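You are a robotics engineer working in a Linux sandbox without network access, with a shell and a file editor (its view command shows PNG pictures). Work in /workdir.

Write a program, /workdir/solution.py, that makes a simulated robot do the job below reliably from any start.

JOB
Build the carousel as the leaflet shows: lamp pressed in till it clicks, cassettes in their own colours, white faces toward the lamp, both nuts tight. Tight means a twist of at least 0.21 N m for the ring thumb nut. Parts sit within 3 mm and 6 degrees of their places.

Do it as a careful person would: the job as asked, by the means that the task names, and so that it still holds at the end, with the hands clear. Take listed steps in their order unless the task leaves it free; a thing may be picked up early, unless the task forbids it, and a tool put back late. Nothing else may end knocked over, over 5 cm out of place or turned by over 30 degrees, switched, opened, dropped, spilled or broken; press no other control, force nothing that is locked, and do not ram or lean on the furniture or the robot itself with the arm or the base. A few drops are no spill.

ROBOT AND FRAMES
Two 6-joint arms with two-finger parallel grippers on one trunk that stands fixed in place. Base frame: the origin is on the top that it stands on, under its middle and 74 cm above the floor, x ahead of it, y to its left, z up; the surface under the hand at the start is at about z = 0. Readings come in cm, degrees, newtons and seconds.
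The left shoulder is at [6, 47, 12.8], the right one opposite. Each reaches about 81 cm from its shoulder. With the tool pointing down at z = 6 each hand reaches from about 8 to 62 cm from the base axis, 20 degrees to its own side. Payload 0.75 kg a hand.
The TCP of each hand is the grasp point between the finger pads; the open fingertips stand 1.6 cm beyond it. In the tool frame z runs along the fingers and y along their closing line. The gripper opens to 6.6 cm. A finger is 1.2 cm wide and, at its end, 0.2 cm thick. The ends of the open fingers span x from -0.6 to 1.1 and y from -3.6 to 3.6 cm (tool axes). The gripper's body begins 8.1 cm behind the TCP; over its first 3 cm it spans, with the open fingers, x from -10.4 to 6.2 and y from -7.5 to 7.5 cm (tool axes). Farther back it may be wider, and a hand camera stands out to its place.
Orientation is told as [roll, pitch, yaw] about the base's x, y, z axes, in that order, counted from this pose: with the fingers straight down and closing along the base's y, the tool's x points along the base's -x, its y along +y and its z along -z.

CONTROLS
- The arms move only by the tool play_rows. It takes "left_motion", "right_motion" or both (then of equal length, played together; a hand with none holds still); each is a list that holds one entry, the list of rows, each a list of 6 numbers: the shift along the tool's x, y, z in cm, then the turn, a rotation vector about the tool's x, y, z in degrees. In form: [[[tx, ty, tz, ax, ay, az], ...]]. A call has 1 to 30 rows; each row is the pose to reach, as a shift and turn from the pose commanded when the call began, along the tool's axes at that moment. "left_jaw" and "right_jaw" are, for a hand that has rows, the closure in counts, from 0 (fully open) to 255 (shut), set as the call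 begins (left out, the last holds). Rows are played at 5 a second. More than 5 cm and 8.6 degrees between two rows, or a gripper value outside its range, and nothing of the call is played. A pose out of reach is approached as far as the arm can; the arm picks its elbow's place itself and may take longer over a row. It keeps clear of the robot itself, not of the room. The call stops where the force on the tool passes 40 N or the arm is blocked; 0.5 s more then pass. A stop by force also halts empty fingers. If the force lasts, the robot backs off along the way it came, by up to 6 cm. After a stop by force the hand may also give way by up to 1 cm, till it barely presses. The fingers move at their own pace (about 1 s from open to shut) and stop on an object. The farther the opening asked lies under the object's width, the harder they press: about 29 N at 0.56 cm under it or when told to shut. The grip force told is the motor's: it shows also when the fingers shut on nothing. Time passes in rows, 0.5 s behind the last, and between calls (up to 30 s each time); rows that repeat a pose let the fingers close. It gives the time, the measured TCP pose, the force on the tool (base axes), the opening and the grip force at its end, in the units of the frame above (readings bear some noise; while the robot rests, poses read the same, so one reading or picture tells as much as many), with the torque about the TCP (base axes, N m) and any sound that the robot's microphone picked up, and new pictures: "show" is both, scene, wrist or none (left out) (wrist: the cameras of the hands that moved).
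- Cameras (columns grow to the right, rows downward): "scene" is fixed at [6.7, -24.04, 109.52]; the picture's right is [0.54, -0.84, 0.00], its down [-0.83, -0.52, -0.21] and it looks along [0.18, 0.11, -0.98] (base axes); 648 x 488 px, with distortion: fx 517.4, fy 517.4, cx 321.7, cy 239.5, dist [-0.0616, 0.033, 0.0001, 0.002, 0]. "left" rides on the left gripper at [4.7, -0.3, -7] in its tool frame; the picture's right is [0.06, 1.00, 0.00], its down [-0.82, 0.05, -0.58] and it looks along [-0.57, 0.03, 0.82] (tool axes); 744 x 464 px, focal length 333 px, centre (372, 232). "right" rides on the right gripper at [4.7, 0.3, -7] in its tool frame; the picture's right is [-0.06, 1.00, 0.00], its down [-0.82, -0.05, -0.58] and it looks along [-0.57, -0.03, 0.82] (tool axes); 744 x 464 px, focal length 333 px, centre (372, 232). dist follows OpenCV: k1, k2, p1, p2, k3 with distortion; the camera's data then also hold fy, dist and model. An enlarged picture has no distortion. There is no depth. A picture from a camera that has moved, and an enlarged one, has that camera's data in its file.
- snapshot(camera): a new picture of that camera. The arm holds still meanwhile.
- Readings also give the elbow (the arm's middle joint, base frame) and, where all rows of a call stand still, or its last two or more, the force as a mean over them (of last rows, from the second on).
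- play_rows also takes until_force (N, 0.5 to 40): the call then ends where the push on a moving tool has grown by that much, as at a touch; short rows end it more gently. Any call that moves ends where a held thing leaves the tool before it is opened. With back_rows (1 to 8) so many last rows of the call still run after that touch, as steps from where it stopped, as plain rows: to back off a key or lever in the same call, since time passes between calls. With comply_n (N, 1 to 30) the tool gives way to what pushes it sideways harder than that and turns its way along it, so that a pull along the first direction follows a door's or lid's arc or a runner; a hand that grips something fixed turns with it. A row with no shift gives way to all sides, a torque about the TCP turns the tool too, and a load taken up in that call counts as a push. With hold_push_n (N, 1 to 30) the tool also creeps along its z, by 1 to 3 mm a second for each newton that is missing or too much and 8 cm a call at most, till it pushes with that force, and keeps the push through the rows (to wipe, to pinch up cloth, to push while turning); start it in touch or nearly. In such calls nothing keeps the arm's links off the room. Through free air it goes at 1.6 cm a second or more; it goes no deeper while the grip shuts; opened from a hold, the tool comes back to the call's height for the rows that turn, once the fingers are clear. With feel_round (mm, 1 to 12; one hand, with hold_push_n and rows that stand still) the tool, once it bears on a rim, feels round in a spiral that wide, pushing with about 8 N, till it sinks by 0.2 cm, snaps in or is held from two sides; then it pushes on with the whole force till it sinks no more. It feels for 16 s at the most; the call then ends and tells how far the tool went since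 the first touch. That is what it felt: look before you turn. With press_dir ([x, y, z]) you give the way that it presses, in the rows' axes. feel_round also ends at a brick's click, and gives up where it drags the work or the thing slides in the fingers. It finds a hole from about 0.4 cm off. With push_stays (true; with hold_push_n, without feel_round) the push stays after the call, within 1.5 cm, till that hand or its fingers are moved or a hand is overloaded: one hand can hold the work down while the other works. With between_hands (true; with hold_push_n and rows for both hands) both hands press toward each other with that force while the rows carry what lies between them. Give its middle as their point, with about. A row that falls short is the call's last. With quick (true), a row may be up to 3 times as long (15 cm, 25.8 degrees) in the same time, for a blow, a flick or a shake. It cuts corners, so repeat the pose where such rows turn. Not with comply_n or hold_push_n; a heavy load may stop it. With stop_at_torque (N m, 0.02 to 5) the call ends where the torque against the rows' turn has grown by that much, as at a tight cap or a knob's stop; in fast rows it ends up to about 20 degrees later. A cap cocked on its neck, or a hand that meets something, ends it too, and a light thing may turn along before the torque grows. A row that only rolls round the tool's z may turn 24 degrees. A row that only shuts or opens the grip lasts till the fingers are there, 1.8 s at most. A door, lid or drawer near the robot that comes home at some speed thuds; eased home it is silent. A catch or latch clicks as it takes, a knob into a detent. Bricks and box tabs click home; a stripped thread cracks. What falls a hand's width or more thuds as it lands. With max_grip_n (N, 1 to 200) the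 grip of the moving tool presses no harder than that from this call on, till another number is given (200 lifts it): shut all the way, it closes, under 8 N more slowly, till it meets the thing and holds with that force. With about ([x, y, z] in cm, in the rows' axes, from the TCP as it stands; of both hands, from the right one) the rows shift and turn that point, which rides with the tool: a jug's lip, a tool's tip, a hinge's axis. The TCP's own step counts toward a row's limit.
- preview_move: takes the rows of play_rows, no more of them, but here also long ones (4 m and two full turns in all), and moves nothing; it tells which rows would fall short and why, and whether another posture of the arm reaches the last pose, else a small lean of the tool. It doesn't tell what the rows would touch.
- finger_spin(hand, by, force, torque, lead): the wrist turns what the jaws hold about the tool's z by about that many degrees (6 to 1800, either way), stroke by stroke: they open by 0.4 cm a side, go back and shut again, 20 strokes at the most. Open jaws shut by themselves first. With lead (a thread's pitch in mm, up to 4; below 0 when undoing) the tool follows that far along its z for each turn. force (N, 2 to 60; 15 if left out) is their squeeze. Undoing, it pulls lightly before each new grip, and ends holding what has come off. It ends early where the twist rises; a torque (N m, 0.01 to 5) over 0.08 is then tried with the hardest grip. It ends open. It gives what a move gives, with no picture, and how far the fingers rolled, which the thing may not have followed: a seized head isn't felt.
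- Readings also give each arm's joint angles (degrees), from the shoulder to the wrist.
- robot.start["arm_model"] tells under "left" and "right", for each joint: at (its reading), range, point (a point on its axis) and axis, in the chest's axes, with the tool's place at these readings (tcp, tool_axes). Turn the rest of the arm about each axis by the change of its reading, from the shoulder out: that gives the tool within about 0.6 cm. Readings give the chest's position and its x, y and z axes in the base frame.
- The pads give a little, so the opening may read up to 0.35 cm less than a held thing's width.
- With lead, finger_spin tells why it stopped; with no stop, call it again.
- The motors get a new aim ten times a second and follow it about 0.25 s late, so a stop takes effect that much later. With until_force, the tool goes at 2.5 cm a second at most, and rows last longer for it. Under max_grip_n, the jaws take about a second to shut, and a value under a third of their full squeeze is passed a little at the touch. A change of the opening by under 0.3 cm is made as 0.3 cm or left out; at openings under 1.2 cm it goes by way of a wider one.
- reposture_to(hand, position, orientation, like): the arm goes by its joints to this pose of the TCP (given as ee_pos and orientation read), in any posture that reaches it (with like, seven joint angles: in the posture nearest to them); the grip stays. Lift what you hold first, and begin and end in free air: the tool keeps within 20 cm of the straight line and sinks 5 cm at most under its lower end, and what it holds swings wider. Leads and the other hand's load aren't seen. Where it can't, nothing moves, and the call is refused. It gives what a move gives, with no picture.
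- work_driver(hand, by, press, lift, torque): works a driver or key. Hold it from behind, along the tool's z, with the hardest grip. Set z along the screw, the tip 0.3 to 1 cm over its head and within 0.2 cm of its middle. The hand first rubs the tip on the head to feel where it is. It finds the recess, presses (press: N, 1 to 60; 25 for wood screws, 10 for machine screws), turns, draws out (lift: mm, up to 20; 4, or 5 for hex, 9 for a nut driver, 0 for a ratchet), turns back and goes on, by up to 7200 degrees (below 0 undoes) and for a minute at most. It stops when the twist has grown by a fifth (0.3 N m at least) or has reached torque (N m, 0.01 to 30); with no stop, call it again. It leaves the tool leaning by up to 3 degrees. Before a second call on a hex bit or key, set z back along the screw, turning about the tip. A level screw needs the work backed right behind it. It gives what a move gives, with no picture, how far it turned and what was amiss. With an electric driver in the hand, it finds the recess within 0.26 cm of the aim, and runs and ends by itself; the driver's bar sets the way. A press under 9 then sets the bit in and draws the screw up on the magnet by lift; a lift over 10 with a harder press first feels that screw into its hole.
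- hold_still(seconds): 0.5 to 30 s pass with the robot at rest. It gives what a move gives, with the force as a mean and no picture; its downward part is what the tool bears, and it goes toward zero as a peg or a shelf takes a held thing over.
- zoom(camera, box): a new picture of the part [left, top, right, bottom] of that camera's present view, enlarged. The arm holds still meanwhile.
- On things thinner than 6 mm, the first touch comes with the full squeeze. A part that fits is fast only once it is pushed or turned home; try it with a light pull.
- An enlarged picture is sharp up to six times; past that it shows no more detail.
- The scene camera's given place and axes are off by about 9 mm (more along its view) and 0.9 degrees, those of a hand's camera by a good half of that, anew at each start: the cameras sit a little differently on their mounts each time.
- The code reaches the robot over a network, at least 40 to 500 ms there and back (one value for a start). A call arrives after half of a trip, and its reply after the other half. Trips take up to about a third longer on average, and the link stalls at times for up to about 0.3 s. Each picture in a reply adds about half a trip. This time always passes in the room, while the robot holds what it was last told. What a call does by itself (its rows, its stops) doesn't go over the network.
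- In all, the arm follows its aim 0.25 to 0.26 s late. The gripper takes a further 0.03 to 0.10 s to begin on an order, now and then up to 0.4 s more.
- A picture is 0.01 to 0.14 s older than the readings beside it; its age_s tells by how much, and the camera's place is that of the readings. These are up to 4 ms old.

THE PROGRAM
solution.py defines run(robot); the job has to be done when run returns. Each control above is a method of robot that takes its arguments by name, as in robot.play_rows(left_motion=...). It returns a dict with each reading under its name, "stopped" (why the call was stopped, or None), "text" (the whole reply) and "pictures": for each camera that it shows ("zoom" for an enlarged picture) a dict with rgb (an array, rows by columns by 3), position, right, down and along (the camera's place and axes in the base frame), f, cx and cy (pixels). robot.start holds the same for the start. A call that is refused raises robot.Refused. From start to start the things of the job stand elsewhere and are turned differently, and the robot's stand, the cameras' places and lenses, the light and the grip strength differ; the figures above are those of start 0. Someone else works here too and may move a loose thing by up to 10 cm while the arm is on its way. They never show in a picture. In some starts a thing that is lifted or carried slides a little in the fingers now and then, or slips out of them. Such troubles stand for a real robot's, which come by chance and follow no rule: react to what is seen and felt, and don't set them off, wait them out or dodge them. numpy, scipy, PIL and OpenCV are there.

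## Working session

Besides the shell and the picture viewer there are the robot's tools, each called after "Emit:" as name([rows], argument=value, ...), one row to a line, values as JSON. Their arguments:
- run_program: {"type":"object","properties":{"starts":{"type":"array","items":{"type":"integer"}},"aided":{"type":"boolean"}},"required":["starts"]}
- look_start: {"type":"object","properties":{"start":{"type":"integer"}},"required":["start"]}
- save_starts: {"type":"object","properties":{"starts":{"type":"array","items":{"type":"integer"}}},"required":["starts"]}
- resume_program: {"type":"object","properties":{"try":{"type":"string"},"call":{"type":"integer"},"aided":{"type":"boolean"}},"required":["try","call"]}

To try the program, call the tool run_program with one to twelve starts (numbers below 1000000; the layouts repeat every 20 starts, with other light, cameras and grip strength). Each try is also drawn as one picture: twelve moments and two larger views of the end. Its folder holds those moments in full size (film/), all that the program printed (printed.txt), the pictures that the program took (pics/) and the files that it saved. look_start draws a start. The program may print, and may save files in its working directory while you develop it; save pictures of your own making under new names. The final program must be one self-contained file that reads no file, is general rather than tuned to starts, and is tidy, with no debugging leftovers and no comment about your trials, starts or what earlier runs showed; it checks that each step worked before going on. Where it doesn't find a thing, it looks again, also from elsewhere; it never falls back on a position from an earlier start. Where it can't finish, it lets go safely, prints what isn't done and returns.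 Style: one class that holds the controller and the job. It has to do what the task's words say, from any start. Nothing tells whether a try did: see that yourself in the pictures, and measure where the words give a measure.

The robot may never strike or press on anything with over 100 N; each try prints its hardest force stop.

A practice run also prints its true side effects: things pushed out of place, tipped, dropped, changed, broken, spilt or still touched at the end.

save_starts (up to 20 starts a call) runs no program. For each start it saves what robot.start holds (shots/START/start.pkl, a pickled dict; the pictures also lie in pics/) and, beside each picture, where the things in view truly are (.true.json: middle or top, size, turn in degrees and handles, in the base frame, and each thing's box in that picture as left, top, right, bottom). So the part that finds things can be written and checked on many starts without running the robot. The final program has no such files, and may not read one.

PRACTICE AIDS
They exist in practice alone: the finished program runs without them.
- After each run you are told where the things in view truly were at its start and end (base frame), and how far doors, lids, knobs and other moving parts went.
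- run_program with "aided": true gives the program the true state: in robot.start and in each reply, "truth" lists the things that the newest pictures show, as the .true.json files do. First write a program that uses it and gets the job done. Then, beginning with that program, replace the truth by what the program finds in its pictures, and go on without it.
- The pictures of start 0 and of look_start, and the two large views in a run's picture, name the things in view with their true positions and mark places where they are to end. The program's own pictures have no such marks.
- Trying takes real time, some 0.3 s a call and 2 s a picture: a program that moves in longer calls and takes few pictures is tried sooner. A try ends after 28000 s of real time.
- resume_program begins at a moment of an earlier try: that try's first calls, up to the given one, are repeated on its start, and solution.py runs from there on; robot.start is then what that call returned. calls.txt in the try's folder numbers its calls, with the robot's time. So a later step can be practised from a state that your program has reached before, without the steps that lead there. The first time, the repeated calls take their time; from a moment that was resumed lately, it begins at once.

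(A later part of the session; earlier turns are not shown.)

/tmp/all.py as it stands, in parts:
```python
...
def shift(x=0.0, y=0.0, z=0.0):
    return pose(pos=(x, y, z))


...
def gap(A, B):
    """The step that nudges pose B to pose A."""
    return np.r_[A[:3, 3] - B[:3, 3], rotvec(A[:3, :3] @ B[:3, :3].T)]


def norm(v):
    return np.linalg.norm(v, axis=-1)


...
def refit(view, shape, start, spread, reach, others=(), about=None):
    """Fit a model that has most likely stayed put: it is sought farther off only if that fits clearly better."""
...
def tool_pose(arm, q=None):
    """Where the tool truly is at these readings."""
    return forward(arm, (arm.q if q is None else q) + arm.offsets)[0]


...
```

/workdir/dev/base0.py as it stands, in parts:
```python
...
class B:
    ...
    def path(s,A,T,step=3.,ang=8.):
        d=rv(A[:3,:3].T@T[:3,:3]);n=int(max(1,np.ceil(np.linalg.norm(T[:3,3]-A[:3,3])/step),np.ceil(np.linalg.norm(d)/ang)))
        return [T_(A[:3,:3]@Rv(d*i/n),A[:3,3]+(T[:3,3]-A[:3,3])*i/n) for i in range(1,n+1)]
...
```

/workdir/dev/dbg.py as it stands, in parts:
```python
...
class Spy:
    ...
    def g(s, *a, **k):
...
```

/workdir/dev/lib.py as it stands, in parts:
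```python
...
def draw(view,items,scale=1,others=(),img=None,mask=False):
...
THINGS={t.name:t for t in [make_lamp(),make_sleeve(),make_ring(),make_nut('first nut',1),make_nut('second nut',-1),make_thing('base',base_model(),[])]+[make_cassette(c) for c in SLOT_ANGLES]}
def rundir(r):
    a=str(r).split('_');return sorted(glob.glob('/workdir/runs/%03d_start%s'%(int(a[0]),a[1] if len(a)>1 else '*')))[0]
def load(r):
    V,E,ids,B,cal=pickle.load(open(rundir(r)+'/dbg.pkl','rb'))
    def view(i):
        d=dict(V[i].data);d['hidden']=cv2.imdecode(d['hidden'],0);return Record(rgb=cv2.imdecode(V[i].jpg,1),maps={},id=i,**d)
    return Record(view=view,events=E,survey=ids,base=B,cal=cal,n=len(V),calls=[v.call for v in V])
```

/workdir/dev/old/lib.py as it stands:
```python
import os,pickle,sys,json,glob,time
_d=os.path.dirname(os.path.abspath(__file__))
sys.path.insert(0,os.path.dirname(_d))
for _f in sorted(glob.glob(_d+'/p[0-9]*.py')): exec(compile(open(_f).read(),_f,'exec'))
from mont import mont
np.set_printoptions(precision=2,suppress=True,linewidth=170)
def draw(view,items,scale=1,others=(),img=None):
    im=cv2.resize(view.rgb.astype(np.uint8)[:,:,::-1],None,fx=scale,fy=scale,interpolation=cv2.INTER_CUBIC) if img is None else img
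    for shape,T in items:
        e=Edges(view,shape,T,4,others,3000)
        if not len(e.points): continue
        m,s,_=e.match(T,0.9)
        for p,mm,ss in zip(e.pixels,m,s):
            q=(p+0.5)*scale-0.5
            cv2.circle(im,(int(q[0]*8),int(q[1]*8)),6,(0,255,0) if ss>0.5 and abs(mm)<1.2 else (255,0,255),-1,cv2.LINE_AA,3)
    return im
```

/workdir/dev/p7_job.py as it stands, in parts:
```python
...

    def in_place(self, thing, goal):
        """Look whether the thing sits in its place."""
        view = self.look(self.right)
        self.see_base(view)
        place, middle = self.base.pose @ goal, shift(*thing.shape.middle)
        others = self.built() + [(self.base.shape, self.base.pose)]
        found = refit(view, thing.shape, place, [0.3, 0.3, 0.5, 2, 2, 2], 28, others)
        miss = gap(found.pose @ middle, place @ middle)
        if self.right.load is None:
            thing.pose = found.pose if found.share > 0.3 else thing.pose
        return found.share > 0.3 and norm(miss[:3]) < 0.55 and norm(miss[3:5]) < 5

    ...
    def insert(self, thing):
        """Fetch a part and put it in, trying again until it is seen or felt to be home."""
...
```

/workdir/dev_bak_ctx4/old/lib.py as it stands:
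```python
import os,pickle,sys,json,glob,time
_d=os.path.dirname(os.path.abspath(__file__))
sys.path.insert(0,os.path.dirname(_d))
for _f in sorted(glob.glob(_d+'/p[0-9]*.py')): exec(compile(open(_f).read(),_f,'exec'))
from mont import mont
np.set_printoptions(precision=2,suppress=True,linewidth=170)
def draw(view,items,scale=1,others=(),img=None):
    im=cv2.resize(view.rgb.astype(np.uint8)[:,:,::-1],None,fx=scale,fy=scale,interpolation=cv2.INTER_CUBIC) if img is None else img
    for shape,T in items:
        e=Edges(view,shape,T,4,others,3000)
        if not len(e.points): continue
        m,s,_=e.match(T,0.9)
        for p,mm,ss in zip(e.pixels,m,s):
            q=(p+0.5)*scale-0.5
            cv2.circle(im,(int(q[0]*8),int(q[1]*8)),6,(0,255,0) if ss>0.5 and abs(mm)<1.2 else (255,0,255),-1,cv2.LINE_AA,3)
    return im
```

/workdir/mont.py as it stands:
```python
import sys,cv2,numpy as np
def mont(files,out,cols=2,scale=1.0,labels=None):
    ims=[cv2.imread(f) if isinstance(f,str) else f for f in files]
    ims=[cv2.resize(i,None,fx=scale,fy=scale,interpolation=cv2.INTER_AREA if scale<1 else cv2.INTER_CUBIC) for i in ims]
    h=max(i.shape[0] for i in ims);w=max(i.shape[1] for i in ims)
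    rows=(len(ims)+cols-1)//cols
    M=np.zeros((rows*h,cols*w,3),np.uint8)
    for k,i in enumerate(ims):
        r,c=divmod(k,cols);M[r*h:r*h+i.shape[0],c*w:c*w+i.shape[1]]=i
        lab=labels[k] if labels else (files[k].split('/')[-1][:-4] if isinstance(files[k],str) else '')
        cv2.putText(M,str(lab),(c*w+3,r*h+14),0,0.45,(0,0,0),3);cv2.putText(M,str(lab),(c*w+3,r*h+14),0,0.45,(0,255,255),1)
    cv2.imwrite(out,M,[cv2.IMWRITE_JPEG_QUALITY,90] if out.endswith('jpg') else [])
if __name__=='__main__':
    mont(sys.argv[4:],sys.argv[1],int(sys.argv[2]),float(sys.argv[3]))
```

View /workdir/runs/029_start19/film.png

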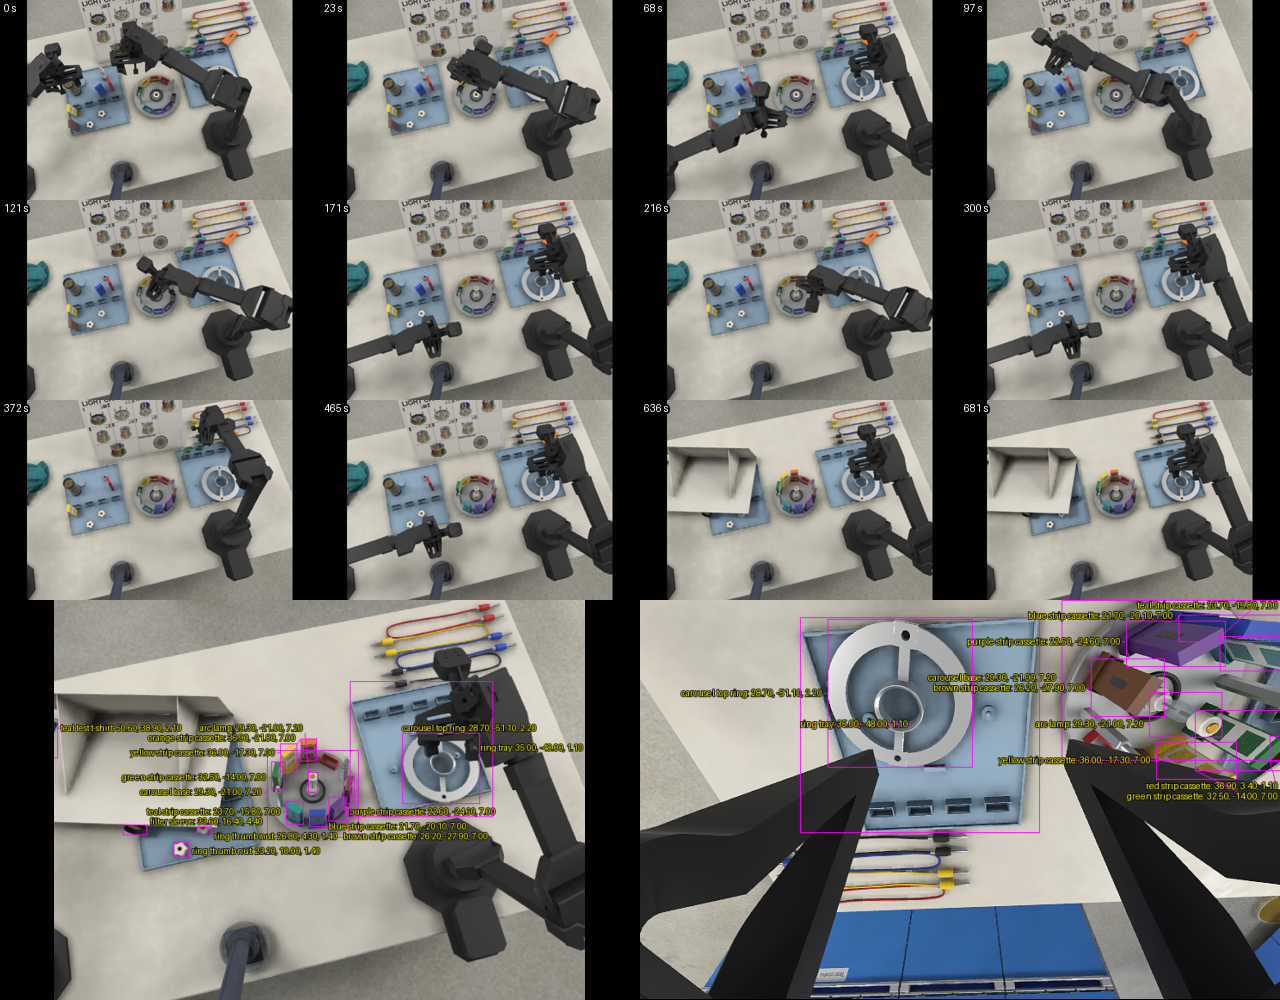

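```bash
cd /workdir; cat > /tmp/t.py <<'EOF'
import sys;sys.path.insert(0,'/workdir/dev')
from lib import *
TR,arms=pickle.load(open(rundir('29_19')+'/trace.pkl','rb'))
A={a.name:a for a in arms}
for c,n,ok,aim,q,f,t in TR:
    if 352<=c<=382:
        T=tool_pose(A[n],q);print(c,n,ok,q.round(),T[:3,3].round(1),'z',T[:3,2].round(2),'F',f.round())
EOF
python3 /tmp/t.py; grep -n "" runs/029_start19/calls.txt | sed -n '368,373p' | cut -c1-150; ls runs/029_start19/film
```

```text
353 right True [ 47.  13.  83.  -4.  84. -77.] [ 35.8 -17.1  17.4] z [-0.02  0.01 -1.  ] F [ 0.  2. -5.]
355 right True [-34.  39.  42.   8. 111.  20.] [ 48.1 -72.1  18. ] z [-0.05  0.29 -0.95] F [-16.  10.  -5.]
357 right True [-25.  42.  41.  12. 116.  29.] [ 50.6 -64.1  17.6] z [-0.16  0.38 -0.91] F [-15.   6.  -4.]
358 right True [-24.  52.  44.  11. 112.  29.] [ 51.1 -63.6   6.7] z [-0.31  0.43 -0.85] F [-17.   8.  -1.]
360 right True [-24.  52.  44.  11. 112.  29.] [ 51.1 -63.6   6.7] z [-0.31  0.43 -0.85] F [-15.   6.  -0.]
361 right True [-25.  52.  47.  10. 109.  28.] [ 50.8 -63.7   5.5] z [-0.3   0.43 -0.85] F [18. -8. -1.]
362 right True [-25.  52.  47.  10. 109.  28.] [ 50.9 -63.7   5.4] z [-0.29  0.43 -0.85] F [-4.  2.  3.]
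363 right True [-25.  53.  47.  10. 109.  28.] [ 50.7 -63.7   4.8] z [-0.31  0.43 -0.84] F [-16.   6.  -0.]
364 right True [-25.  54.  49.  10. 106.  27.] [ 50.9 -63.8   2.8] z [-0.3   0.43 -0.85] F [ 5. -2.  3.]
365 right True [-25.  53.  50.  10. 106.  27.] [ 50.6 -63.6   2.7] z [-0.31  0.44 -0.84] F [ 9. -4. -5.]
366 right True [-25.  53.  50.  10. 106.  27.] [ 50.5 -63.6   2.8] z [-0.31  0.44 -0.85] F [18. -9.  0.]
367 right True [-25.  51.  49.  10. 109.  28.] [ 50.5 -63.6   5.4] z [-0.3   0.44 -0.85] F [-0.  0. -5.]
368 right True [-25.  43.  40.  13. 118.  31.] [ 50.5 -63.5  17.3] z [-0.2   0.4  -0.89] F [ 4. -0. -4.]
370 right True [  63.   45.   48.   55.  118. -108.] [14.2  0.1 20.3] z [-0.91 -0.08 -0.4 ] F [5. 9. 2.]
371 right True [  64.   50.   60.   49.  108. -126.] [13.9  0.2  9.3] z [-0.91 -0.07 -0.41] F [1. 2. 2.]
373 right True [  64.   52.   62.   48.  107. -129.] [13.8 -0.3  7. ] z [-0.91 -0.08 -0.42] F [2. 2. 2.]
374 right True [  64.   52.   62.   48.  106. -129.] [13.8 -0.2  6.4] z [-0.91 -0.07 -0.42] F [ -5. -13.   2.]
375 right True [  64.   52.   62.   48.  106. -129.] [13.8 -0.2  6.4] z [-0.91 -0.07 -0.42] F [-0. -2.  1.]
376 right False [  64.   53.   62.   48.  106. -129.] [13.7 -0.1  5.8] z [-0.91 -0.07 -0.41] F [-5. -7. -1.]
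377 right True [  64.   53.   62.   48.  106. -129.] [13.7 -0.1  6. ] z [-0.91 -0.07 -0.41] F [-4. -7.  0.]
378 right True [  64.   51.   60.   49.  110. -125.] [13.7 -0.1  9. ] z [-0.91 -0.08 -0.4 ] F [ 0.  1. -5.]
379 right True [  64.   45.   54.   53.  116. -115.] [13.7 -0.3 17.1] z [-0.91 -0.09 -0.4 ] F [-1.  0. -5.]
381 right True [92. 22. 63. -5. 95. -1.] [ 5.6 -0.4 21.4] z [-0.    0.01 -1.  ] F [-0. 14.  4.]
368:368 532.2 s play_rows
369:369 537.1 s play_rows
370:370 541.7 s play_rows
371:371 543.3 s play_rows
372:372 543.4 s snapshot
373:373 544.6 s play_rows
00_0s.png
01_23s.png
02_68s.png
03_97s.png
04_121s.png
05_171s.png
06_216s.png
07_300s.png
08_372s.png
09_465s.png
10_636s.png
11_681s.png
```

```bash
cd /workdir; for r in 29_10 29_18 29_3 29_8; do d=runs/0${r%_*}_start${r#*_}; grep -B2 "in_place.*False" $d/log.txt | grep fit | sed 's/  */ /g' | cut -c1-120; done; cat > /tmp/t.py <<'EOF'
import sys;sys.path.insert(0,'/workdir/dev')
from lib import *
rows={}
for d in sorted(glob.glob('/workdir/runs/02[89]_*')):
    L=load(d.split('/')[-1].replace('start',''))
    for vid,name,who,start,found,share,vp in L.events:
        if who=='in_place':
            m=shift(*THINGS[name].shape.middle);g=gap(found@m,start@m)
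            rows.setdefault(name.split()[-1],[]).append([share,norm(g[:2]),g[2],norm(g[3:5])])
for k,v in rows.items():
    v=np.array(v);print(k,len(v),'min',v.min(0),'med',np.median(v,0),'max',v.max(0))
v=np.array(rows['cassette']);print(v[np.argsort(-v[:,3])[:8]],v[np.argsort(-abs(v[:,2]))[:8]])
EOF
python3 /tmp/t.py
```

```text
 383 535.0 fit see_base v74 base 0.61 [ 0.02 -0.01 0.03 0.01 0.05 -0.03]
 383 535.0 fit in_place v74 red cassette 0.73 [ 0.67 0.55 0.34 2.87 -2.83 1.35]
 278 401.4 fit see_base v57 base 0.57 [ 0.02 -0. -0.01 0.12 -0.06 -0.01]
 278 401.4 fit in_place v57 yellow cassette 0.76 [-0.92 0.04 0.39 -0.13 4.84 -1.43]
 204 314.1 fit see_base v42 base 0.57 [-0. 0. -0.04 0.17 -0.01 0.01]
 204 314.1 fit in_place v42 blue cassette 0.78 [ 0.47 0.64 0.27 2.72 -2.03 -0.95]
 174 296.0 fit see_base v39 base 0.58 [-0.02 0. 0.02 -0.03 -0.06 -0.04]
 174 296.0 fit in_place v39 blue cassette 0.83 [-0.52 -0.58 0.34 -2.95 2.2 -0.45]
 313 517.9 fit see_base v62 base 0.57 [-0.04 -0. 0. -0.01 0.01 0.02]
 313 517.9 fit in_place v62 yellow cassette 0.68 [-0.03 1.06 0.46 4.65 0.26 -2.57]
lamp 11 min [ 0.63  0.01 -0.04  0.26] med [0.76 0.07 0.02 0.54] max [0.81 0.1  0.09 1.47]
cassette 92 min [ 0.62  0.02 -0.21  0.16] med [0.79 0.13 0.03 0.96] max [0.86 0.65 0.44 4.84]
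sleeve 9 min [ 0.62  0.02 -0.15  0.14] med [ 0.69  0.07 -0.12  0.38] max [ 0.73  0.17 -0.06  1.48]
ring 9 min [ 0.73  0.02 -0.06  0.04] med [ 0.77  0.07 -0.03  0.09] max [ 0.8   0.12 -0.01  0.29]
[[0.76 0.5  0.37 4.84]
 [0.68 0.65 0.44 4.66]
 [0.73 0.52 0.33 4.03]
 [0.79 0.34 0.2  3.71]
 [0.83 0.46 0.33 3.68]
 [0.78 0.5  0.26 3.39]
 [0.76 0.33 0.17 3.33]
 [0.78 0.3  0.17 3.29]] [[ 0.68  0.65  0.44  4.66]
 [ 0.76  0.5   0.37  4.84]
 [ 0.73  0.52  0.33  4.03]
 [ 0.83  0.46  0.33  3.68]
 [ 0.78  0.5   0.26  3.39]
 [ 0.76  0.48  0.23  2.89]
 [ 0.73  0.13 -0.21  1.71]
 [ 0.73  0.44  0.21  2.98]]
```

```bash
cd /workdir; cat > /tmp/t.py <<'EOF'
import sys;sys.path.insert(0,'/workdir/dev')
from lib import *
ims=[]
for r,vv in (('29_10',74),('29_18',57),('29_8',62)):
    L=load(r);v=L.view(vv)
    for vid,name,who,start,found,share,vp in L.events:
        if vid==vv and who=='in_place':
            for T in (start,found):
                im=draw(v,[(THINGS[name].shape,T)],2)
                ims.append(im[200:760,380:1000])
cv2.imwrite('/workdir/v/a.jpg',cv2.resize(np.vstack([np.hstack(ims[0::2]),np.hstack(ims[1::2])]),None,fx=.75,fy=.75,interpolation=cv2.INTER_AREA))
EOF
rm -f v/a.jpg; python3 /tmp/t.py; cat dev/p3_vision.py
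```

```text
# ---------------------------------------------------------------- pictures

def camera_pose(picture):
    """The camera's pose as the picture tells it: x right, y down, z along the view."""
    axes = np.c_[picture["right"], picture["down"], picture["along"]]
    return pose(Rotation.from_matrix(axes).as_matrix(), picture["position"])


def make_view(picture):
    rgb = np.ascontiguousarray(picture["rgb"])
    f, centre = picture["f"], np.array([picture["cx"], picture["cy"]]) - 0.5
    if picture.get("dist") is not None:
        given, plain = ([[f, 0, centre[0]], [0, fy, centre[1]], [0, 0, 1]] for fy in (picture.get("fy", f), f))
        rgb = cv2.undistort(rgb, np.array(given), np.array(picture["dist"], float), None, np.array(plain))
    return Record(rgb=rgb, f=f, centre=centre, size=np.array(rgb.shape[1::-1]),
                  pose=camera_pose(picture), tint=np.ones(3), hidden=np.zeros(rgb.shape[:2], np.uint8), maps={})


def project(view, points):
    local = apply(inv(view.pose), points)
    return view.f * local[..., :2] / np.maximum(local[..., 2:], 0.1) + view.centre


def rays(view, pixels):
    flat = (np.asarray(pixels, float) - view.centre) / view.f
    return unit(np.concatenate([flat, np.ones_like(flat[..., :1])], -1)) @ view.pose[:3, :3].T


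def pick(image, pixels):
    index = np.clip(np.rint(pixels), 0, np.array(image.shape[1::-1]) - 1).astype(int)
    return image[index[..., 1], index[..., 0]]


def sample(image, pixels):
    pixels = pixels.astype(np.float32)
    return cv2.remap(image, pixels[..., 0], pixels[..., 1], cv2.INTER_LINEAR, borderMode=cv2.BORDER_REPLICATE)


def shows(view, pixels, margin=1):
    return ((pixels >= margin) & (pixels <= view.size - 1 - margin)).all(-1) & (pick(view.hidden, pixels) == 0)


def hide(view, pixels, margin=3):
    corners = cv2.convexHull(np.clip(pixels, -5000, 5000).round().astype(np.int32))
    cv2.fillConvexPoly(view.hidden, corners, 1)
    cv2.polylines(view.hidden, [corners], True, 1, 2 * margin + 1)


def hide_fingers(view, tool, width):
    for side in (-1, 1):
        pixels = project(view, apply(tool, finger_corners(width, side)))
        inner = pixels[4] + (pixels[4] - pixels[2])
        hide(view, np.r_[pixels, [inner]])
        hide(view, np.array([pixels[5], inner, pixels[5] + [900 * side, -30], inner + [900 * side, 0]]))


def likeness(view, stuff, faded=False):
    """For each pixel, from 0 to 1, how much it looks like that stuff, or like it with a sheen that fades it."""
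    name = "faded " * (faded and stuff in TINGES) + stuff
    if name not in view.maps:
        rgb = view.rgb.astype(np.float32)
        if stuff == "edge":
            like = ramp(norm(cv2.morphologyEx(np.sqrt(rgb + 8), cv2.MORPH_GRADIENT, np.ones((3, 3)))), 1, 3)
        else:
            smooth = cv2.GaussianBlur(rgb, (0, 0), 0.8) / np.float32(255 * view.tint)
            like = colour_likeness(stuff, *cv2.split(cv2.cvtColor(smooth, cv2.COLOR_RGB2HSV)), faded)
        view.maps[name] = np.rint(255 * like).astype(np.uint8)
    return view.maps[name] * np.float32(1 / 255)


def colour_likeness(stuff, hue, sat, val, faded):
    if stuff == "black":
        return ramp(val, 0.45, 0.28)
    if stuff == "glass":
        return ramp(val, 0.15, 0.3)
    if stuff == "white":
        return ramp(sat, 0.30, 0.18) * ramp(val, 0.25, 0.40)
    if stuff in ("grey", "metal"):
        return ramp(sat, 0.35, 0.20) if stuff == "grey" else ramp(sat, 0.6, 0.4)
    centre, width, palest = TINGES[stuff]
    tinged = ramp(np.abs(wrap(hue - centre)), 1.6 * width, width) * ramp(val, 0.05, 0.10)
    like = tinged * ramp(sat, palest, palest + 0.15)
    if stuff in ("brown", "orange"):
        vivid = ramp(sat + 0.6 * val, 0.76, 0.94)
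        like *= 0.15 + 0.85 * (vivid if stuff == "orange" else 1 - vivid)
    if faded:
        like = np.maximum(like, 0.7 * tinged * ramp(sat, palest / 4, palest / 2))
    return np.maximum(like, 0.4 * ramp(val, 0.30, 0.20)) if stuff == "brown" else like


# ---------------------------------------------------------------- laying a model on the pictures' edges

def visible_edges(view, shape, T, others=(), most=900, aside=1.5):
    """A model's edge points that the view should show, and what lies on either side of each."""
    eye = view.pose[:3, 3]
    points, ways = outline(shape, apply(inv(T), eye))
    world = apply(T, points)
    pixels, far = project(view, world), norm(world - eye)
    along = project(view, world + 0.01 * ways @ T[:3, :3].T) - pixels
    covered = np.cumsum(np.minimum(norm(along) * SPACING / 0.01, 2)) // 2
    keep = np.flatnonzero(shows(view, pixels, 3) & (np.diff(covered, prepend=0) > 0))
    keep = keep[np.linspace(0, len(keep) - 1, min(2 * most, len(keep))).astype(int)]
    keep = keep[cast(shape, T, eye, unit(world[keep] - eye))[0] > far[keep] - 0.12]
    across = unit(along[keep])[:, ::-1] * [-1, 1]
    beside = rays(view, np.concatenate([pixels[keep] + side * across for side in (-aside, aside)]))
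    depth, made_of = cast(shape, T, eye, beside)
    clear = np.ones(len(keep), bool)
    for other, place in others:
        nearer = cast(other, place, eye, beside)[0]
        clear &= (nearer.reshape(2, -1) > far[keep] - 0.1).all(0)
        made_of[nearer < depth] = 0
    return Record(view=view, points=points[keep[clear]], pixels=pixels[keep[clear]], across=across[clear],
                  stuffs=made_of.reshape(2, -1)[:, clear])


def scan(edges, reach):
    """Note the picture's edges across each model point, and how well their colours suit it."""
    view, pad = edges.view, 3
    steps = np.arange(-reach - pad, reach + pad + 1)
    track = edges.pixels[:, None] + steps[:, None] * edges.across[:, None]
    along = edges.across[:, None, ::-1] * [1, -1]
    rgb = view.rgb.astype(np.float32)
    colours = np.sqrt(sum(sample(rgb, track + k * along) for k in (-2, -1, 0, 1, 2)) / 5 + 8)
    slope = norm(colours[:, 2:] - colours[:, :-2])
    before, here, after = slope[:, 1:-3], slope[:, 2:-2], slope[:, 3:-1]
    fraction = (after - before) / np.maximum(4 * here - 2 * (before + after), 1e-6)
    edges.offsets = steps[pad:-pad] + np.clip(fraction, -0.5, 0.5)
    edges.strength = np.where((here >= before) & (here > after), here ** 2 / (here ** 2 + 0.8 ** 2) + 0.04 * here, 0)
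    edges.strength *= shows(view, track[:, pad:-pad])
    far, near = (np.s_[:, :-2 * pad], np.s_[:, 2 * pad:]), (np.s_[:, 1:-5], np.s_[:, 5:-1])
    for k in (0, 1):
        for index in set(edges.stuffs[k]) - {0}:
            rows = edges.stuffs[k] == index
            like = sample(likeness(view, STUFFS[index], True), track[rows])
            edges.strength[rows] *= 0.03 + np.maximum(like[far[k]], like[near[k]])
            if index >= len(PLAIN):
                like = sample(likeness(view, STUFFS[index]), track[rows])
                border = (edges.stuffs[1 - k][rows] != index)[:, None]
                edges.strength[rows] *= np.where(border, 1 - 0.8 * like[far[1 - k]], 1)


def match(edges, T, blur):
    """How far each point lies from its edge (pixels), how sure that is, and how it changes as T is nudged."""
    view, arm = edges.view, edges.points @ T[:3, :3].T
    local = apply(inv(view.pose), arm + T[:3, 3])
    moved = ((project(view, arm + T[:3, 3]) - edges.pixels) * edges.across).sum(1)
    apart = edges.offsets - moved[:, None]
    odds = edges.strength * np.exp(-0.5 * (apart / blur) ** 2)
    total = odds.sum(1)
    grad = np.c_[edges.across, -(edges.across * local[:, :2]).sum(1) / local[:, 2]] * view.f / local[:, 2:]
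    grad = grad @ view.pose[:3, :3].T
    return (odds * apart).sum(1) / (total + 1e-9), total / (total + 0.15), np.c_[grad, np.radians(np.cross(arm, grad))]


def fit(view, shape, start, spread, reach=12, others=(), about=None):
    """The pose that lays a model on the view's edges, and the share of its edges that were found.

    It is sought within `reach` pixels of `start`; `spread` is how far it may shift and turn in the frame `about`.
    """
    T, about = start, shift(*start[:3, 3]) if about is None else about
    lever = np.kron(np.eye(2), about[:3, :3].T)
    lever[:3, 3:] = about[:3, :3].T @ np.radians(np.cross(np.eye(3), about[:3, 3] - start[:3, 3])).T
    prior = lever.T @ np.diag(1 / np.asarray(spread, float) ** 2) @ lever
    blurs = [0.9, 0.9]
    while blurs[0] < reach / 2.2:
        blurs.insert(0, blurs[0] * 1.8)
    for blur in blurs:
        edges = visible_edges(view, shape, T, others, 900 if blur < 2 else 450)
        if len(edges.points) <= 8:
            return Record(pose=start, share=0.0)
        scan(edges, int(3 * blur + 2))
        for _ in range(5):
            miss, sure, slope = match(edges, T, blur)
            weight = sure / (1.5 * blur) ** 2
            info = slope.T @ (slope * weight[:, None]) + prior
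            T = nudge(T, np.linalg.solve(info, slope.T @ (weight * miss) + prior @ gap(start, T)))
    return Record(pose=T, share=float(np.mean(sure * (np.abs(miss) < 1.2))))


def best_of(*fits):
    return max(fits, key=lambda found: found.share)


def refit(view, shape, start, spread, reach, others=(), about=None):
    """Fit a model that has most likely stayed put: it is sought farther off only if that fits clearly better."""
    best = None
    for pixels in (3, 7, 14, 28, 50):
        if pixels <= reach and (best is None or best.share < 0.8):
            found = fit(view, shape, start, spread, pixels, others, about)
            best = found if best is None or found.share > best.share + 0.04 else best
    return best


def surface(view, shape, T):
    """Pixels all over a model, with what it is made of there and how high that lies."""
    corners, eye = project(view, apply(T, shape.points)), view.pose[:3, 3]
    pixels = np.stack(np.meshgrid(*np.linspace(corners.min(0), corners.max(0), 40).T), -1).reshape(-1, 2)
    depth, made_of = cast(shape, T, eye, rays(view, pixels))
    hit = shows(view, pixels) & (made_of > 0)
    return pixels[hit], made_of[hit], eye[2] + depth[hit] * rays(view, pixels[hit])[:, 2]


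def coloured(view, shape, T, stuff):
    """How much of what should be this stuff looks like it, judged on the well lit top where that shows."""
    pixels, made_of, heights = surface(view, shape, T)
    own = made_of == STUFFS.index(stuff)
    top = own & (heights > apply(T, shape.points)[:, 2].max() - 0.1)
    return float(pick(likeness(view, stuff), pixels[top if top.sum() > 12 else own]).mean()) if own.any() else 0.0


def sweep(view, shape, poses, shifts):
    """How well the model's borders suit the view, for each pose and each shift of it."""
    score = np.zeros((len(poses), len(shifts)))
    for i, T in enumerate(poses):
        aside = max(1.5, 0.25 * view.f / norm(apply(T, shape.middle) - view.pose[:3, 3]))
        edges = visible_edges(view, shape, T, (), 120, aside)
        border = edges.stuffs[0] != edges.stuffs[1]
        if border.sum() < 8:
            continue
        world, stuffs = apply(T, edges.points[border]), edges.stuffs[:, border]
        pixels = project(view, world + shifts[:, None])
        sides = [pixels + side * edges.across[border] for side in (-aside, aside)]
        suit = ramp(norm(np.sqrt(pick(view.rgb, sides[0]) + 8.0) - np.sqrt(pick(view.rgb, sides[1]) + 8.0)), 0.3, 2.0)
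        for k in (0, 1):
            for index in set(stuffs[k]) - {0}:
                rows, like = stuffs[k] == index, likeness(view, STUFFS[index])
                suit[:, rows] *= pick(like, sides[k][:, rows])
                if index >= len(PLAIN):
                    suit[:, rows] *= 1 - 0.8 * pick(like, sides[1 - k][:, rows])
        seen = shows(view, pixels)
        score[i] = (suit * seen).sum(1) / (seen.sum(1) + 20)
    return score


def grid(reach, step):
    ticks = np.arange(-round(reach / step), round(reach / step) + 1) * step
    return np.array([[x, y, 0.0] for x in ticks for y in ticks])


def vote(views, cells, probes):
    """How well the views suit a thing at each cell. A probe is a stuff, points round the cell, and a weight."""
    total, count = np.zeros((2, len(cells)))
    for view in views:
        inside = np.flatnonzero(shows(view, project(view, cells + probes[0][1].mean(0))))
        if not len(inside):
            continue
        spread = 1 + 2 * round(0.4 * view.f / np.median(norm(cells[inside] - view.pose[:3, 3])))
        for stuff, points, weight in probes:
            like = likeness(view, stuff)
            if weight > 0:
                like = cv2.dilate(like, np.ones((spread, spread)))
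            pixels = project(view, cells[inside, None] + points)
            seen = shows(view, pixels)
            total[inside] += weight * (pick(like, pixels) * seen).mean(1)
            count[inside] += max(weight, 0) * seen.mean(1)
    return total / (count + 0.5)


def peaks(cells, score, count, apart):
    """The indices of the best cells that lie well apart."""
    score, best = score.copy(), []
    while len(best) < count and score.max() > 0.05:
        best.append(score.argmax())
        score[norm(cells - cells[best[-1]]) < apart] = 0
    return bestTraceback (most recent call last):
  File "/tmp/t.py", line 9, in <module>
    im=draw(v,[(THINGS[name].shape,T)],2)
  File "/workdir/dev/lib.py", line 13, in draw
    m,s,_=match(scan(e,4),T,0.9)
          ~~~~~^^^^^^^^^^^^^^^^^
  File "/tmp/all.py", line 429, in match
    view, arm = edges.view, edges.points @ T[:3, :3].T
                ^^^^^^^^^^
AttributeError: 'NoneType' object has no attribute 'view'
```

View /workdir/v/a.jpg

```text
The path /workdir/v/a.jpg does not exist. Please provide a valid path.
```

```bash
cd /workdir; sed -i 's/m,s,_=match(scan(e,4),T,0.9)/scan(e,4);m,s,_=match(e,T,0.9)/' dev/lib.py; rm -f v/a.jpg; python3 /tmp/t.py
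```

```text
(no output)
```

View /workdir/v/a.jpg

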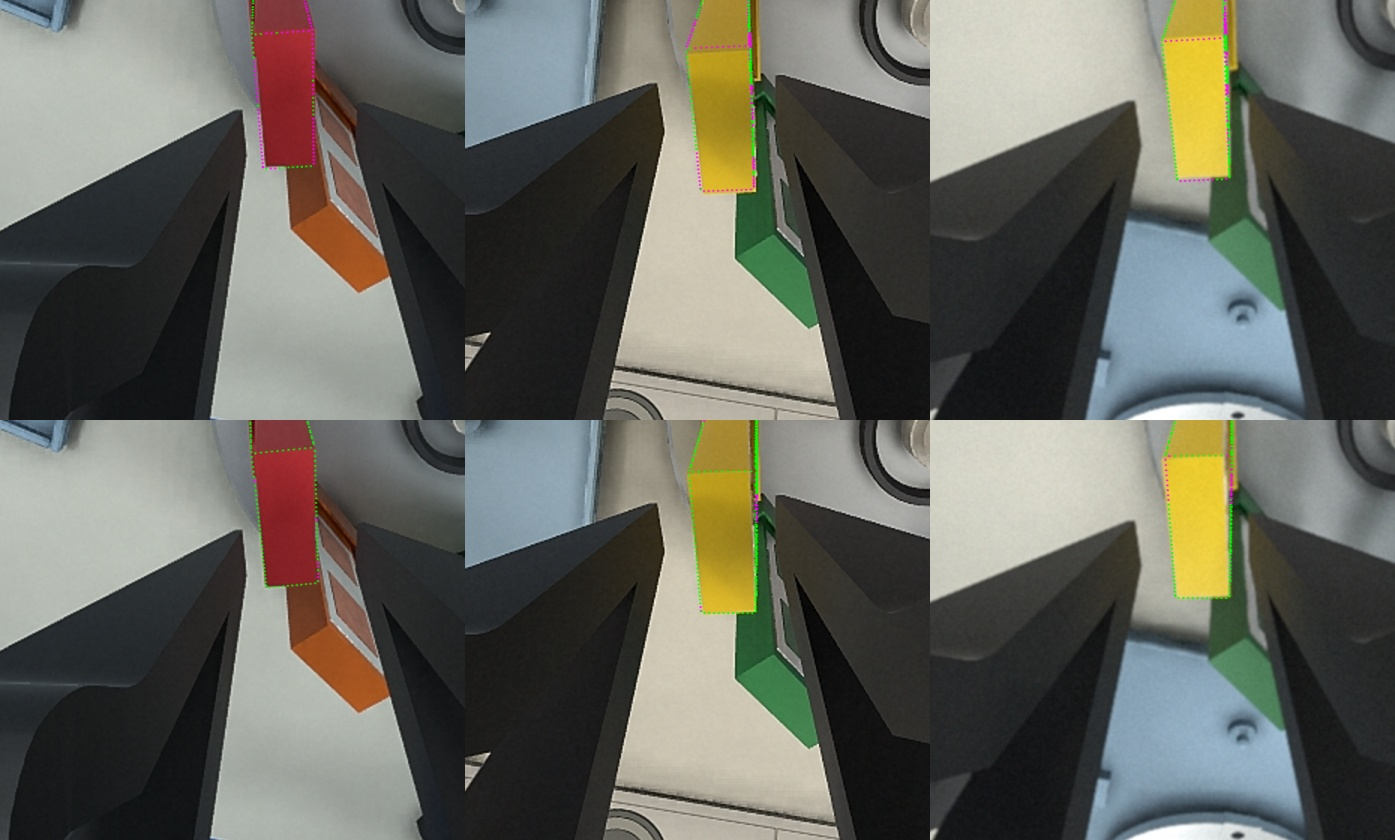

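```bash
cd /workdir; cat > /tmp/t.py <<'EOF'
import sys;sys.path.insert(0,'/workdir/dev')
from lib import *
rows=[];wrong=[]
for d in sorted(glob.glob('/workdir/runs/029_*')):
    L=load(d.split('/')[-1].replace('start',''))
    for vid,name,who,start,found,share,vp in L.events:
        if who=='in_place' and 'cass' in name:
            v=L.view(vid);sh=THINGS[name].shape
            f=refit(v,sh,start,[.3,.3,.5,.05,.05,2],28);g=gap(f.pose,start)
            rows.append([f.share,norm(g[:2]),g[2],g[5]])
            if len(rows)%4==0:
                s2=shift(z=-1)@start;f=refit(v,sh,s2,[.3,.3,.5,.05,.05,2],28);g=gap(f.pose,s2);wrong.append([f.share,norm(g[:2]),g[2],g[5]])
v=np.array(rows);print(len(v),'min',v.min(0),'med',np.median(v,0),'max',v.max(0));print(np.array(wrong))
EOF
python3 /tmp/t.py
```

```text
52 min [ 0.65  0.01 -0.21 -0.71] med [ 0.78  0.07  0.02 -0.04] max [0.83 0.19 0.14 1.03]
[[ 0.8   0.04  1.03 -0.27]
 [ 0.73  0.08  1.04  0.8 ]
 [ 0.8   0.04  1.01  0.77]
 [ 0.76  0.07  0.99  0.28]
 [ 0.79  0.07  1.1  -0.41]
 [ 0.77  0.07  1.02  0.41]
 [ 0.8   0.05  1.03  0.33]
 [ 0.78  0.01  1.01 -0.03]
 [ 0.8   0.09  1.01 -0.23]
 [ 0.76  0.05  1.04 -0.74]
 [ 0.79  0.09  1.08 -0.19]
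 [ 0.71  0.03  0.78  0.09]
 [ 0.73  0.02  0.93 -0.55]]
```

```bash
cd /workdir; cat dev/p2_shape.py; sed -n 1,22p dev/p1_math.py; grep -n "^def " dev/p1_math.py | cut -d: -f2 | tr '\n' ' '
```

```text
# ---------------------------------------------------------------- models: solids, and edges to look for

SPACING = 0.1
TINGES = {  # hue, its tolerance, and the least saturation
    "brown": (18, 11, 0.15), "purple": (268, 18, 0.2), "blue": (230, 10, 0.34), "teal": (185, 12, 0.3),
    "green": (138, 22, 0.2), "yellow": (50, 9, 0.33), "orange": (22, 10, 0.35), "red": (355, 10, 0.3),
    "brass": (40, 14, 0.3), "amber": (32, 14, 0.13)}
PLAIN = ["unknown", "metal", "grey", "white", "glass"]
STUFFS = [*PLAIN, "black", *TINGES]


def line(a, b):
    a, b = np.asarray(a, float), np.asarray(b, float)
    n = max(2, int(norm(b - a) / SPACING))
    return [("edge", a + np.outer((np.arange(n) + 0.7) / (n + 0.4), b - a), np.tile(unit(b - a), (n, 1)))]


def lines(starts, ends):
    return [part for a, b in zip(starts, ends) for part in line(a, b)]


def loop(corners):
    return lines(corners, np.roll(corners, -1, 0))


def curve(points):
    return [("edge", points, unit(np.roll(points, -1, 0) - np.roll(points, 1, 0)))]


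def circle(radius, z, x=0.0):
    angles = np.linspace(0, 360, max(20, int(2 * np.pi * radius / SPACING)), endpoint=False)
    return curve(polar(radius, angles, z) + [x, 0, 0])


def rectangle(x, y, z, frame=np.eye(4)):
    return apply(frame, [[-x, -y, z], [x, -y, z], [x, y, z], [-x, y, z]])


def hull(stuff, *corners):
    return [("hull", np.unique(ConvexHull(np.concatenate(corners)).equations.round(6), axis=0), stuff)]


def block(stuff, x, y, z0, z1, frame=np.eye(4)):
    return hull(stuff, rectangle(x, y, z0, frame), rectangle(x, y, z1, frame))


def tube(stuff, radius, z0, z1, bore=0.0, x=0.0, rims=(0, 1), sides=True):
    parts = [("tube", np.array([x, 0]), radius, bore, z0, z1, stuff)]
    for k in rims:
        parts += circle(radius, (z0, z1)[k], x)
    return parts + [("wall", np.array([x, 0]), radius, z0, z1)] * sides


def model(parts):
    kinds = {kind: [part[1:] for part in parts if part[0] == kind] for kind in ("edge", "hull", "tube", "wall")}
    points, ways = (np.concatenate(a) for a in zip(*kinds["edge"]))
    return Record(points=points, ways=ways, hulls=kinds["hull"], tubes=kinds["tube"], walls=kinds["wall"],
                  middle=(points.min(0) + points.max(0)) / 2, size=np.ptp(points, axis=0))


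def outline(shape, eye):
    """Points on the edges and their directions, with the round walls' sides as seen from the eye."""
    parts = [("edge", shape.points, shape.ways)]
    for at, radius, z0, z1 in shape.walls:
        away = eye[:2] - at
        if norm(away) > 1.3 * radius:
            for side in (-1, 1):
                p = at + polar(radius, heading(away) + side * np.degrees(np.arccos(radius / norm(away))))[:2]
                parts += line([*p, z0], [*p, z1])
    return np.concatenate([part[1] for part in parts]), np.concatenate([part[2] for part in parts])


def cast(shape, T, eye, rays):
    """How far along each ray the shape's first solid lies, and what it is made of."""
    eye, rays = apply(inv(T), eye), rays @ T[:3, :3]
    depth, made_of = np.full(len(rays), np.inf), np.zeros(len(rays), int)

    def keep(enter, leave, stuff):
        hit = (enter < leave) & (enter > 0) & (enter < depth)
        depth[hit], made_of[hit] = enter[hit], STUFFS.index(stuff)

    with np.errstate(all="ignore"):
        for planes, stuff in shape.hulls:
            rate = planes[:, :3] @ rays.T
            t = -(planes[:, :3] @ eye + planes[:, 3])[:, None] / rate
            keep(np.where(rate < 0, t, -np.inf).max(0), np.where(rate >= 0, t, np.inf).min(0), stuff)
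        flat = (rays[:, :2] ** 2).sum(1)
        for at, radius, bore, z0, z1, stuff in shape.tubes:
            e = eye[:2] - at
            middle = -(rays[:, :2] @ e) / flat
            miss = e @ e / flat - middle ** 2
            half = np.sqrt(radius ** 2 / flat - miss)
            a, b = (z0 - eye[2]) / rays[:, 2], (z1 - eye[2]) / rays[:, 2]
            enter = np.maximum(np.minimum(a, b), middle - half)
            leave = np.minimum(np.maximum(a, b), middle + half)
            if bore:
                half = np.sqrt(bore ** 2 / flat - miss)
                enter = np.where(np.abs(enter - middle) < half, middle + half, enter)
            keep(enter, leave, stuff)
    return depth, made_of


# ---------------------------------------------------------------- the carousel's parts (origins under their middles)

SLOT_ANGLES = {"brown": 144, "purple": 108, "blue": 72, "teal": 36,
               "green": -36, "yellow": -72, "orange": -108, "red": -144}
PITCH_RADIUS = 7.6
PLATE_TOP, SLOT_TOP, SOCKET_TOP, POST_TOP, STUD_TOP = 2.0, 3.97, 3.48, 12.2, 14.4


def slot(colour):
    """Where a cassette stands on the base; its white face, on its -y side, looks at the lamp."""
    return turn(z=SLOT_ANGLES[colour] - 90) @ shift(0, PITCH_RADIUS, PLATE_TOP)


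def base_model():
    parts = tube("grey", 10.09, 0.47, 1.76, sides=False) + circle(9.9, PLATE_TOP)
    for colour in SLOT_ANGLES:
        F, top = slot(colour), SLOT_TOP - PLATE_TOP
        for side in (-1, 1):
            parts += block(colour, 1.945, 0.146, 0, top - 0.1, F @ shift(y=0.79 * side))
            parts += block(colour, 0.152, 0.937, 0, top - 0.1, F @ shift(x=1.793 * side))
        foot, rim = rectangle(1.945, 0.937, 0, F), rectangle(1.945, 0.937, top, F)
        parts += loop(foot) + loop(rim) + lines(foot, rim)
        parts += loop(rectangle(1.641, 0.644, 0, F)) + loop(rectangle(1.641, 0.644, 1.66, F))
    parts += tube("black", 2.873, PLATE_TOP, 2.77, bore=2.41, sides=False) + circle(2.41, PLATE_TOP)
    parts += tube("white", 1.335, PLATE_TOP, 3.34, bore=0.73, rims=(1,)) + circle(0.73, SOCKET_TOP)
    for x in (-PITCH_RADIUS, PITCH_RADIUS):
        foot, top = (polar(0.752, np.arange(6) * 60, z) + [x, 0, 0] for z in (PLATE_TOP, 12.05))
        parts += tube("metal", 0.64, PLATE_TOP, 12.05, x=x, rims=(), sides=False) + lines(foot, top) + loop(top)
        parts += tube("metal", 0.39, 12.05, 14.25, x=x, rims=()) + circle(0.3, 14.35, x)
    return model(parts)


def cassette_model(colour):
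    foot, low, top = rectangle(1.48, 0.48, 0), rectangle(1.6, 0.6, 0.2), rectangle(1.6, 0.6, 10)
    parts = hull(colour, foot, low, top) + loop(foot) + loop(top) + lines(low, top)
    for stuff, x, y, z0, z1 in (("white", 1.46, -0.61, 2.3, 9.61), (colour, 1.05, -0.62, 2.9, 5.2),
                                (colour, 1.05, -0.62, 6.7, 9.0), ("black", 0.4, 0.61, 4.5, 7.5)):
        parts += block(stuff, x, 0.05, z0, z1, shift(y=y - 0.05 * np.sign(y)))
        parts += loop(np.array([[-x, y, z0], [x, y, z0], [x, y, z1], [-x, y, z1]]))
    return model(parts)


def lamp_model():
    parts = tube("brass", 0.575, 0.18, 1.3, rims=(0,)) + tube("white", 0.94, 1.4, 2.43) + tube("white", 0.94, 8.04, 9.8)
    return model(parts + circle(0.4, 0) + tube("brass", 0.51, 9.9, 10.12, rims=(1,)) + circle(0.43, 10.2))


def sleeve_model():
    return model(tube("black", 2.3, 0, 1.05, bore=1.9) + tube("black", 2.3, 10.2, 11.15, bore=1.9) + circle(1.9, 11.2)
                 + tube("glass", 2.19, 1.05, 10.2, bore=1.9, rims=()))


def ring_model():
    parts = tube("metal", 8.7, 0, 0.8, bore=6.58, sides=False) + circle(6.58, 0) + circle(6.58, 0.8)
    parts += tube("metal", 2.857, 0, 2.4, bore=2.466) + circle(2.466, 0) + circle(2.466, 2.0) + circle(2.72, 2.4)
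    for side in (-1, 1):
        F = shift(x=4.7 * side)
        parts += block("metal", 1.9, 0.57, 0, 0.78, F) + circle(0.48, 0.8, PITCH_RADIUS * side)
        parts += line([8.79 * side, -1.1, 0.8], [8.79 * side, 1.1, 0.8])
        for y in (-0.57, 0.57):
            parts += lines(*(apply(F, [[x, y, 0], [x, y, 0.78]]) for x in (-1.8, 1.7)))
    return model(parts)


def nut_model():
    angles = np.arange(60) * 6.0 + 3
    radii = 1.42 + 0.16 * np.cos(np.radians(5 * angles))
    low, high = polar(radii, angles, 0.52), polar(radii, angles, 1.5)
    parts = curve(low) + curve(high) + curve(polar(radii - 0.16, angles, 1.64))
    for k in range(5):
        lobe = np.arange(-4, 4) + 12 * k
        parts += hull("white", low[lobe], high[lobe], [[0, 0, 0.52], [0, 0, 1.5]])
    parts += tube("white", 1.26, 0.52, 1.64, rims=(), sides=False) + tube("brass", 1.05, 0, 0.3, rims=(0,))
    return model(parts + tube("brass", 0.55, 1.5, 1.7, rims=(1,), sides=False) + circle(0.36, 1.68))


def finger_corners(width, side):
    """In the tool's frame: a fingertip's four corners, then the finger's far inner and near outer edges higher up."""
    corners = np.array([[0.797, 0.219, 1.615], [0.797, -0.01, 1.62], [-0.182, -0.01, 1.62], [-0.182, 0.219, 1.615],
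                        [-2.015, 0.514, -3.5], [1.464, 1.543, -1.5]])
    return (corners + [0, width / 2, 0]) * [1, side, 1]


def fingers_model(width):
    parts = []
    for side in (-1, 1):
        c = finger_corners(width, side)
        parts += hull("black", c) + lines(c[[1, 1, 2, 0]], c[[0, 2, 4, 5]])
    return model(parts)
"""Build the light carousel: lamp, eight cassettes, filter sleeve, top ring and two thumb nuts.

Lengths are in cm, angles in degrees; poses are 4 x 4 matrices.
"""
from types import SimpleNamespace as Record

import cv2
import numpy as np
from scipy.optimize import least_squares
from scipy.spatial import ConvexHull
from scipy.spatial.transform import Rotation

# ---------------------------------------------------------------- poses

DOWN = np.diag([-1.0, 1.0, -1.0])


def pose(rot=np.eye(3), pos=(0, 0, 0)):
    out = np.eye(4)
    out[:3, :3], out[:3, 3] = rot, pos
    return out

def pose(rot=np.eye(3), pos=(0, 0, 0)) def shift(x=0.0, y=0.0, z=0.0) def rot(vector) def turn(x=0.0, y=0.0, z=0.0) def rotvec(matrix) def inv(T) def apply(T, points) def nudge(T, step) def gap(A, B) def norm(v) def unit(v) def wrap(angle, period=360.0) def heading(v) def lean(T) def level(T) def ramp(x, low, high) def polar(radius, angle, z=0.0) 
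```

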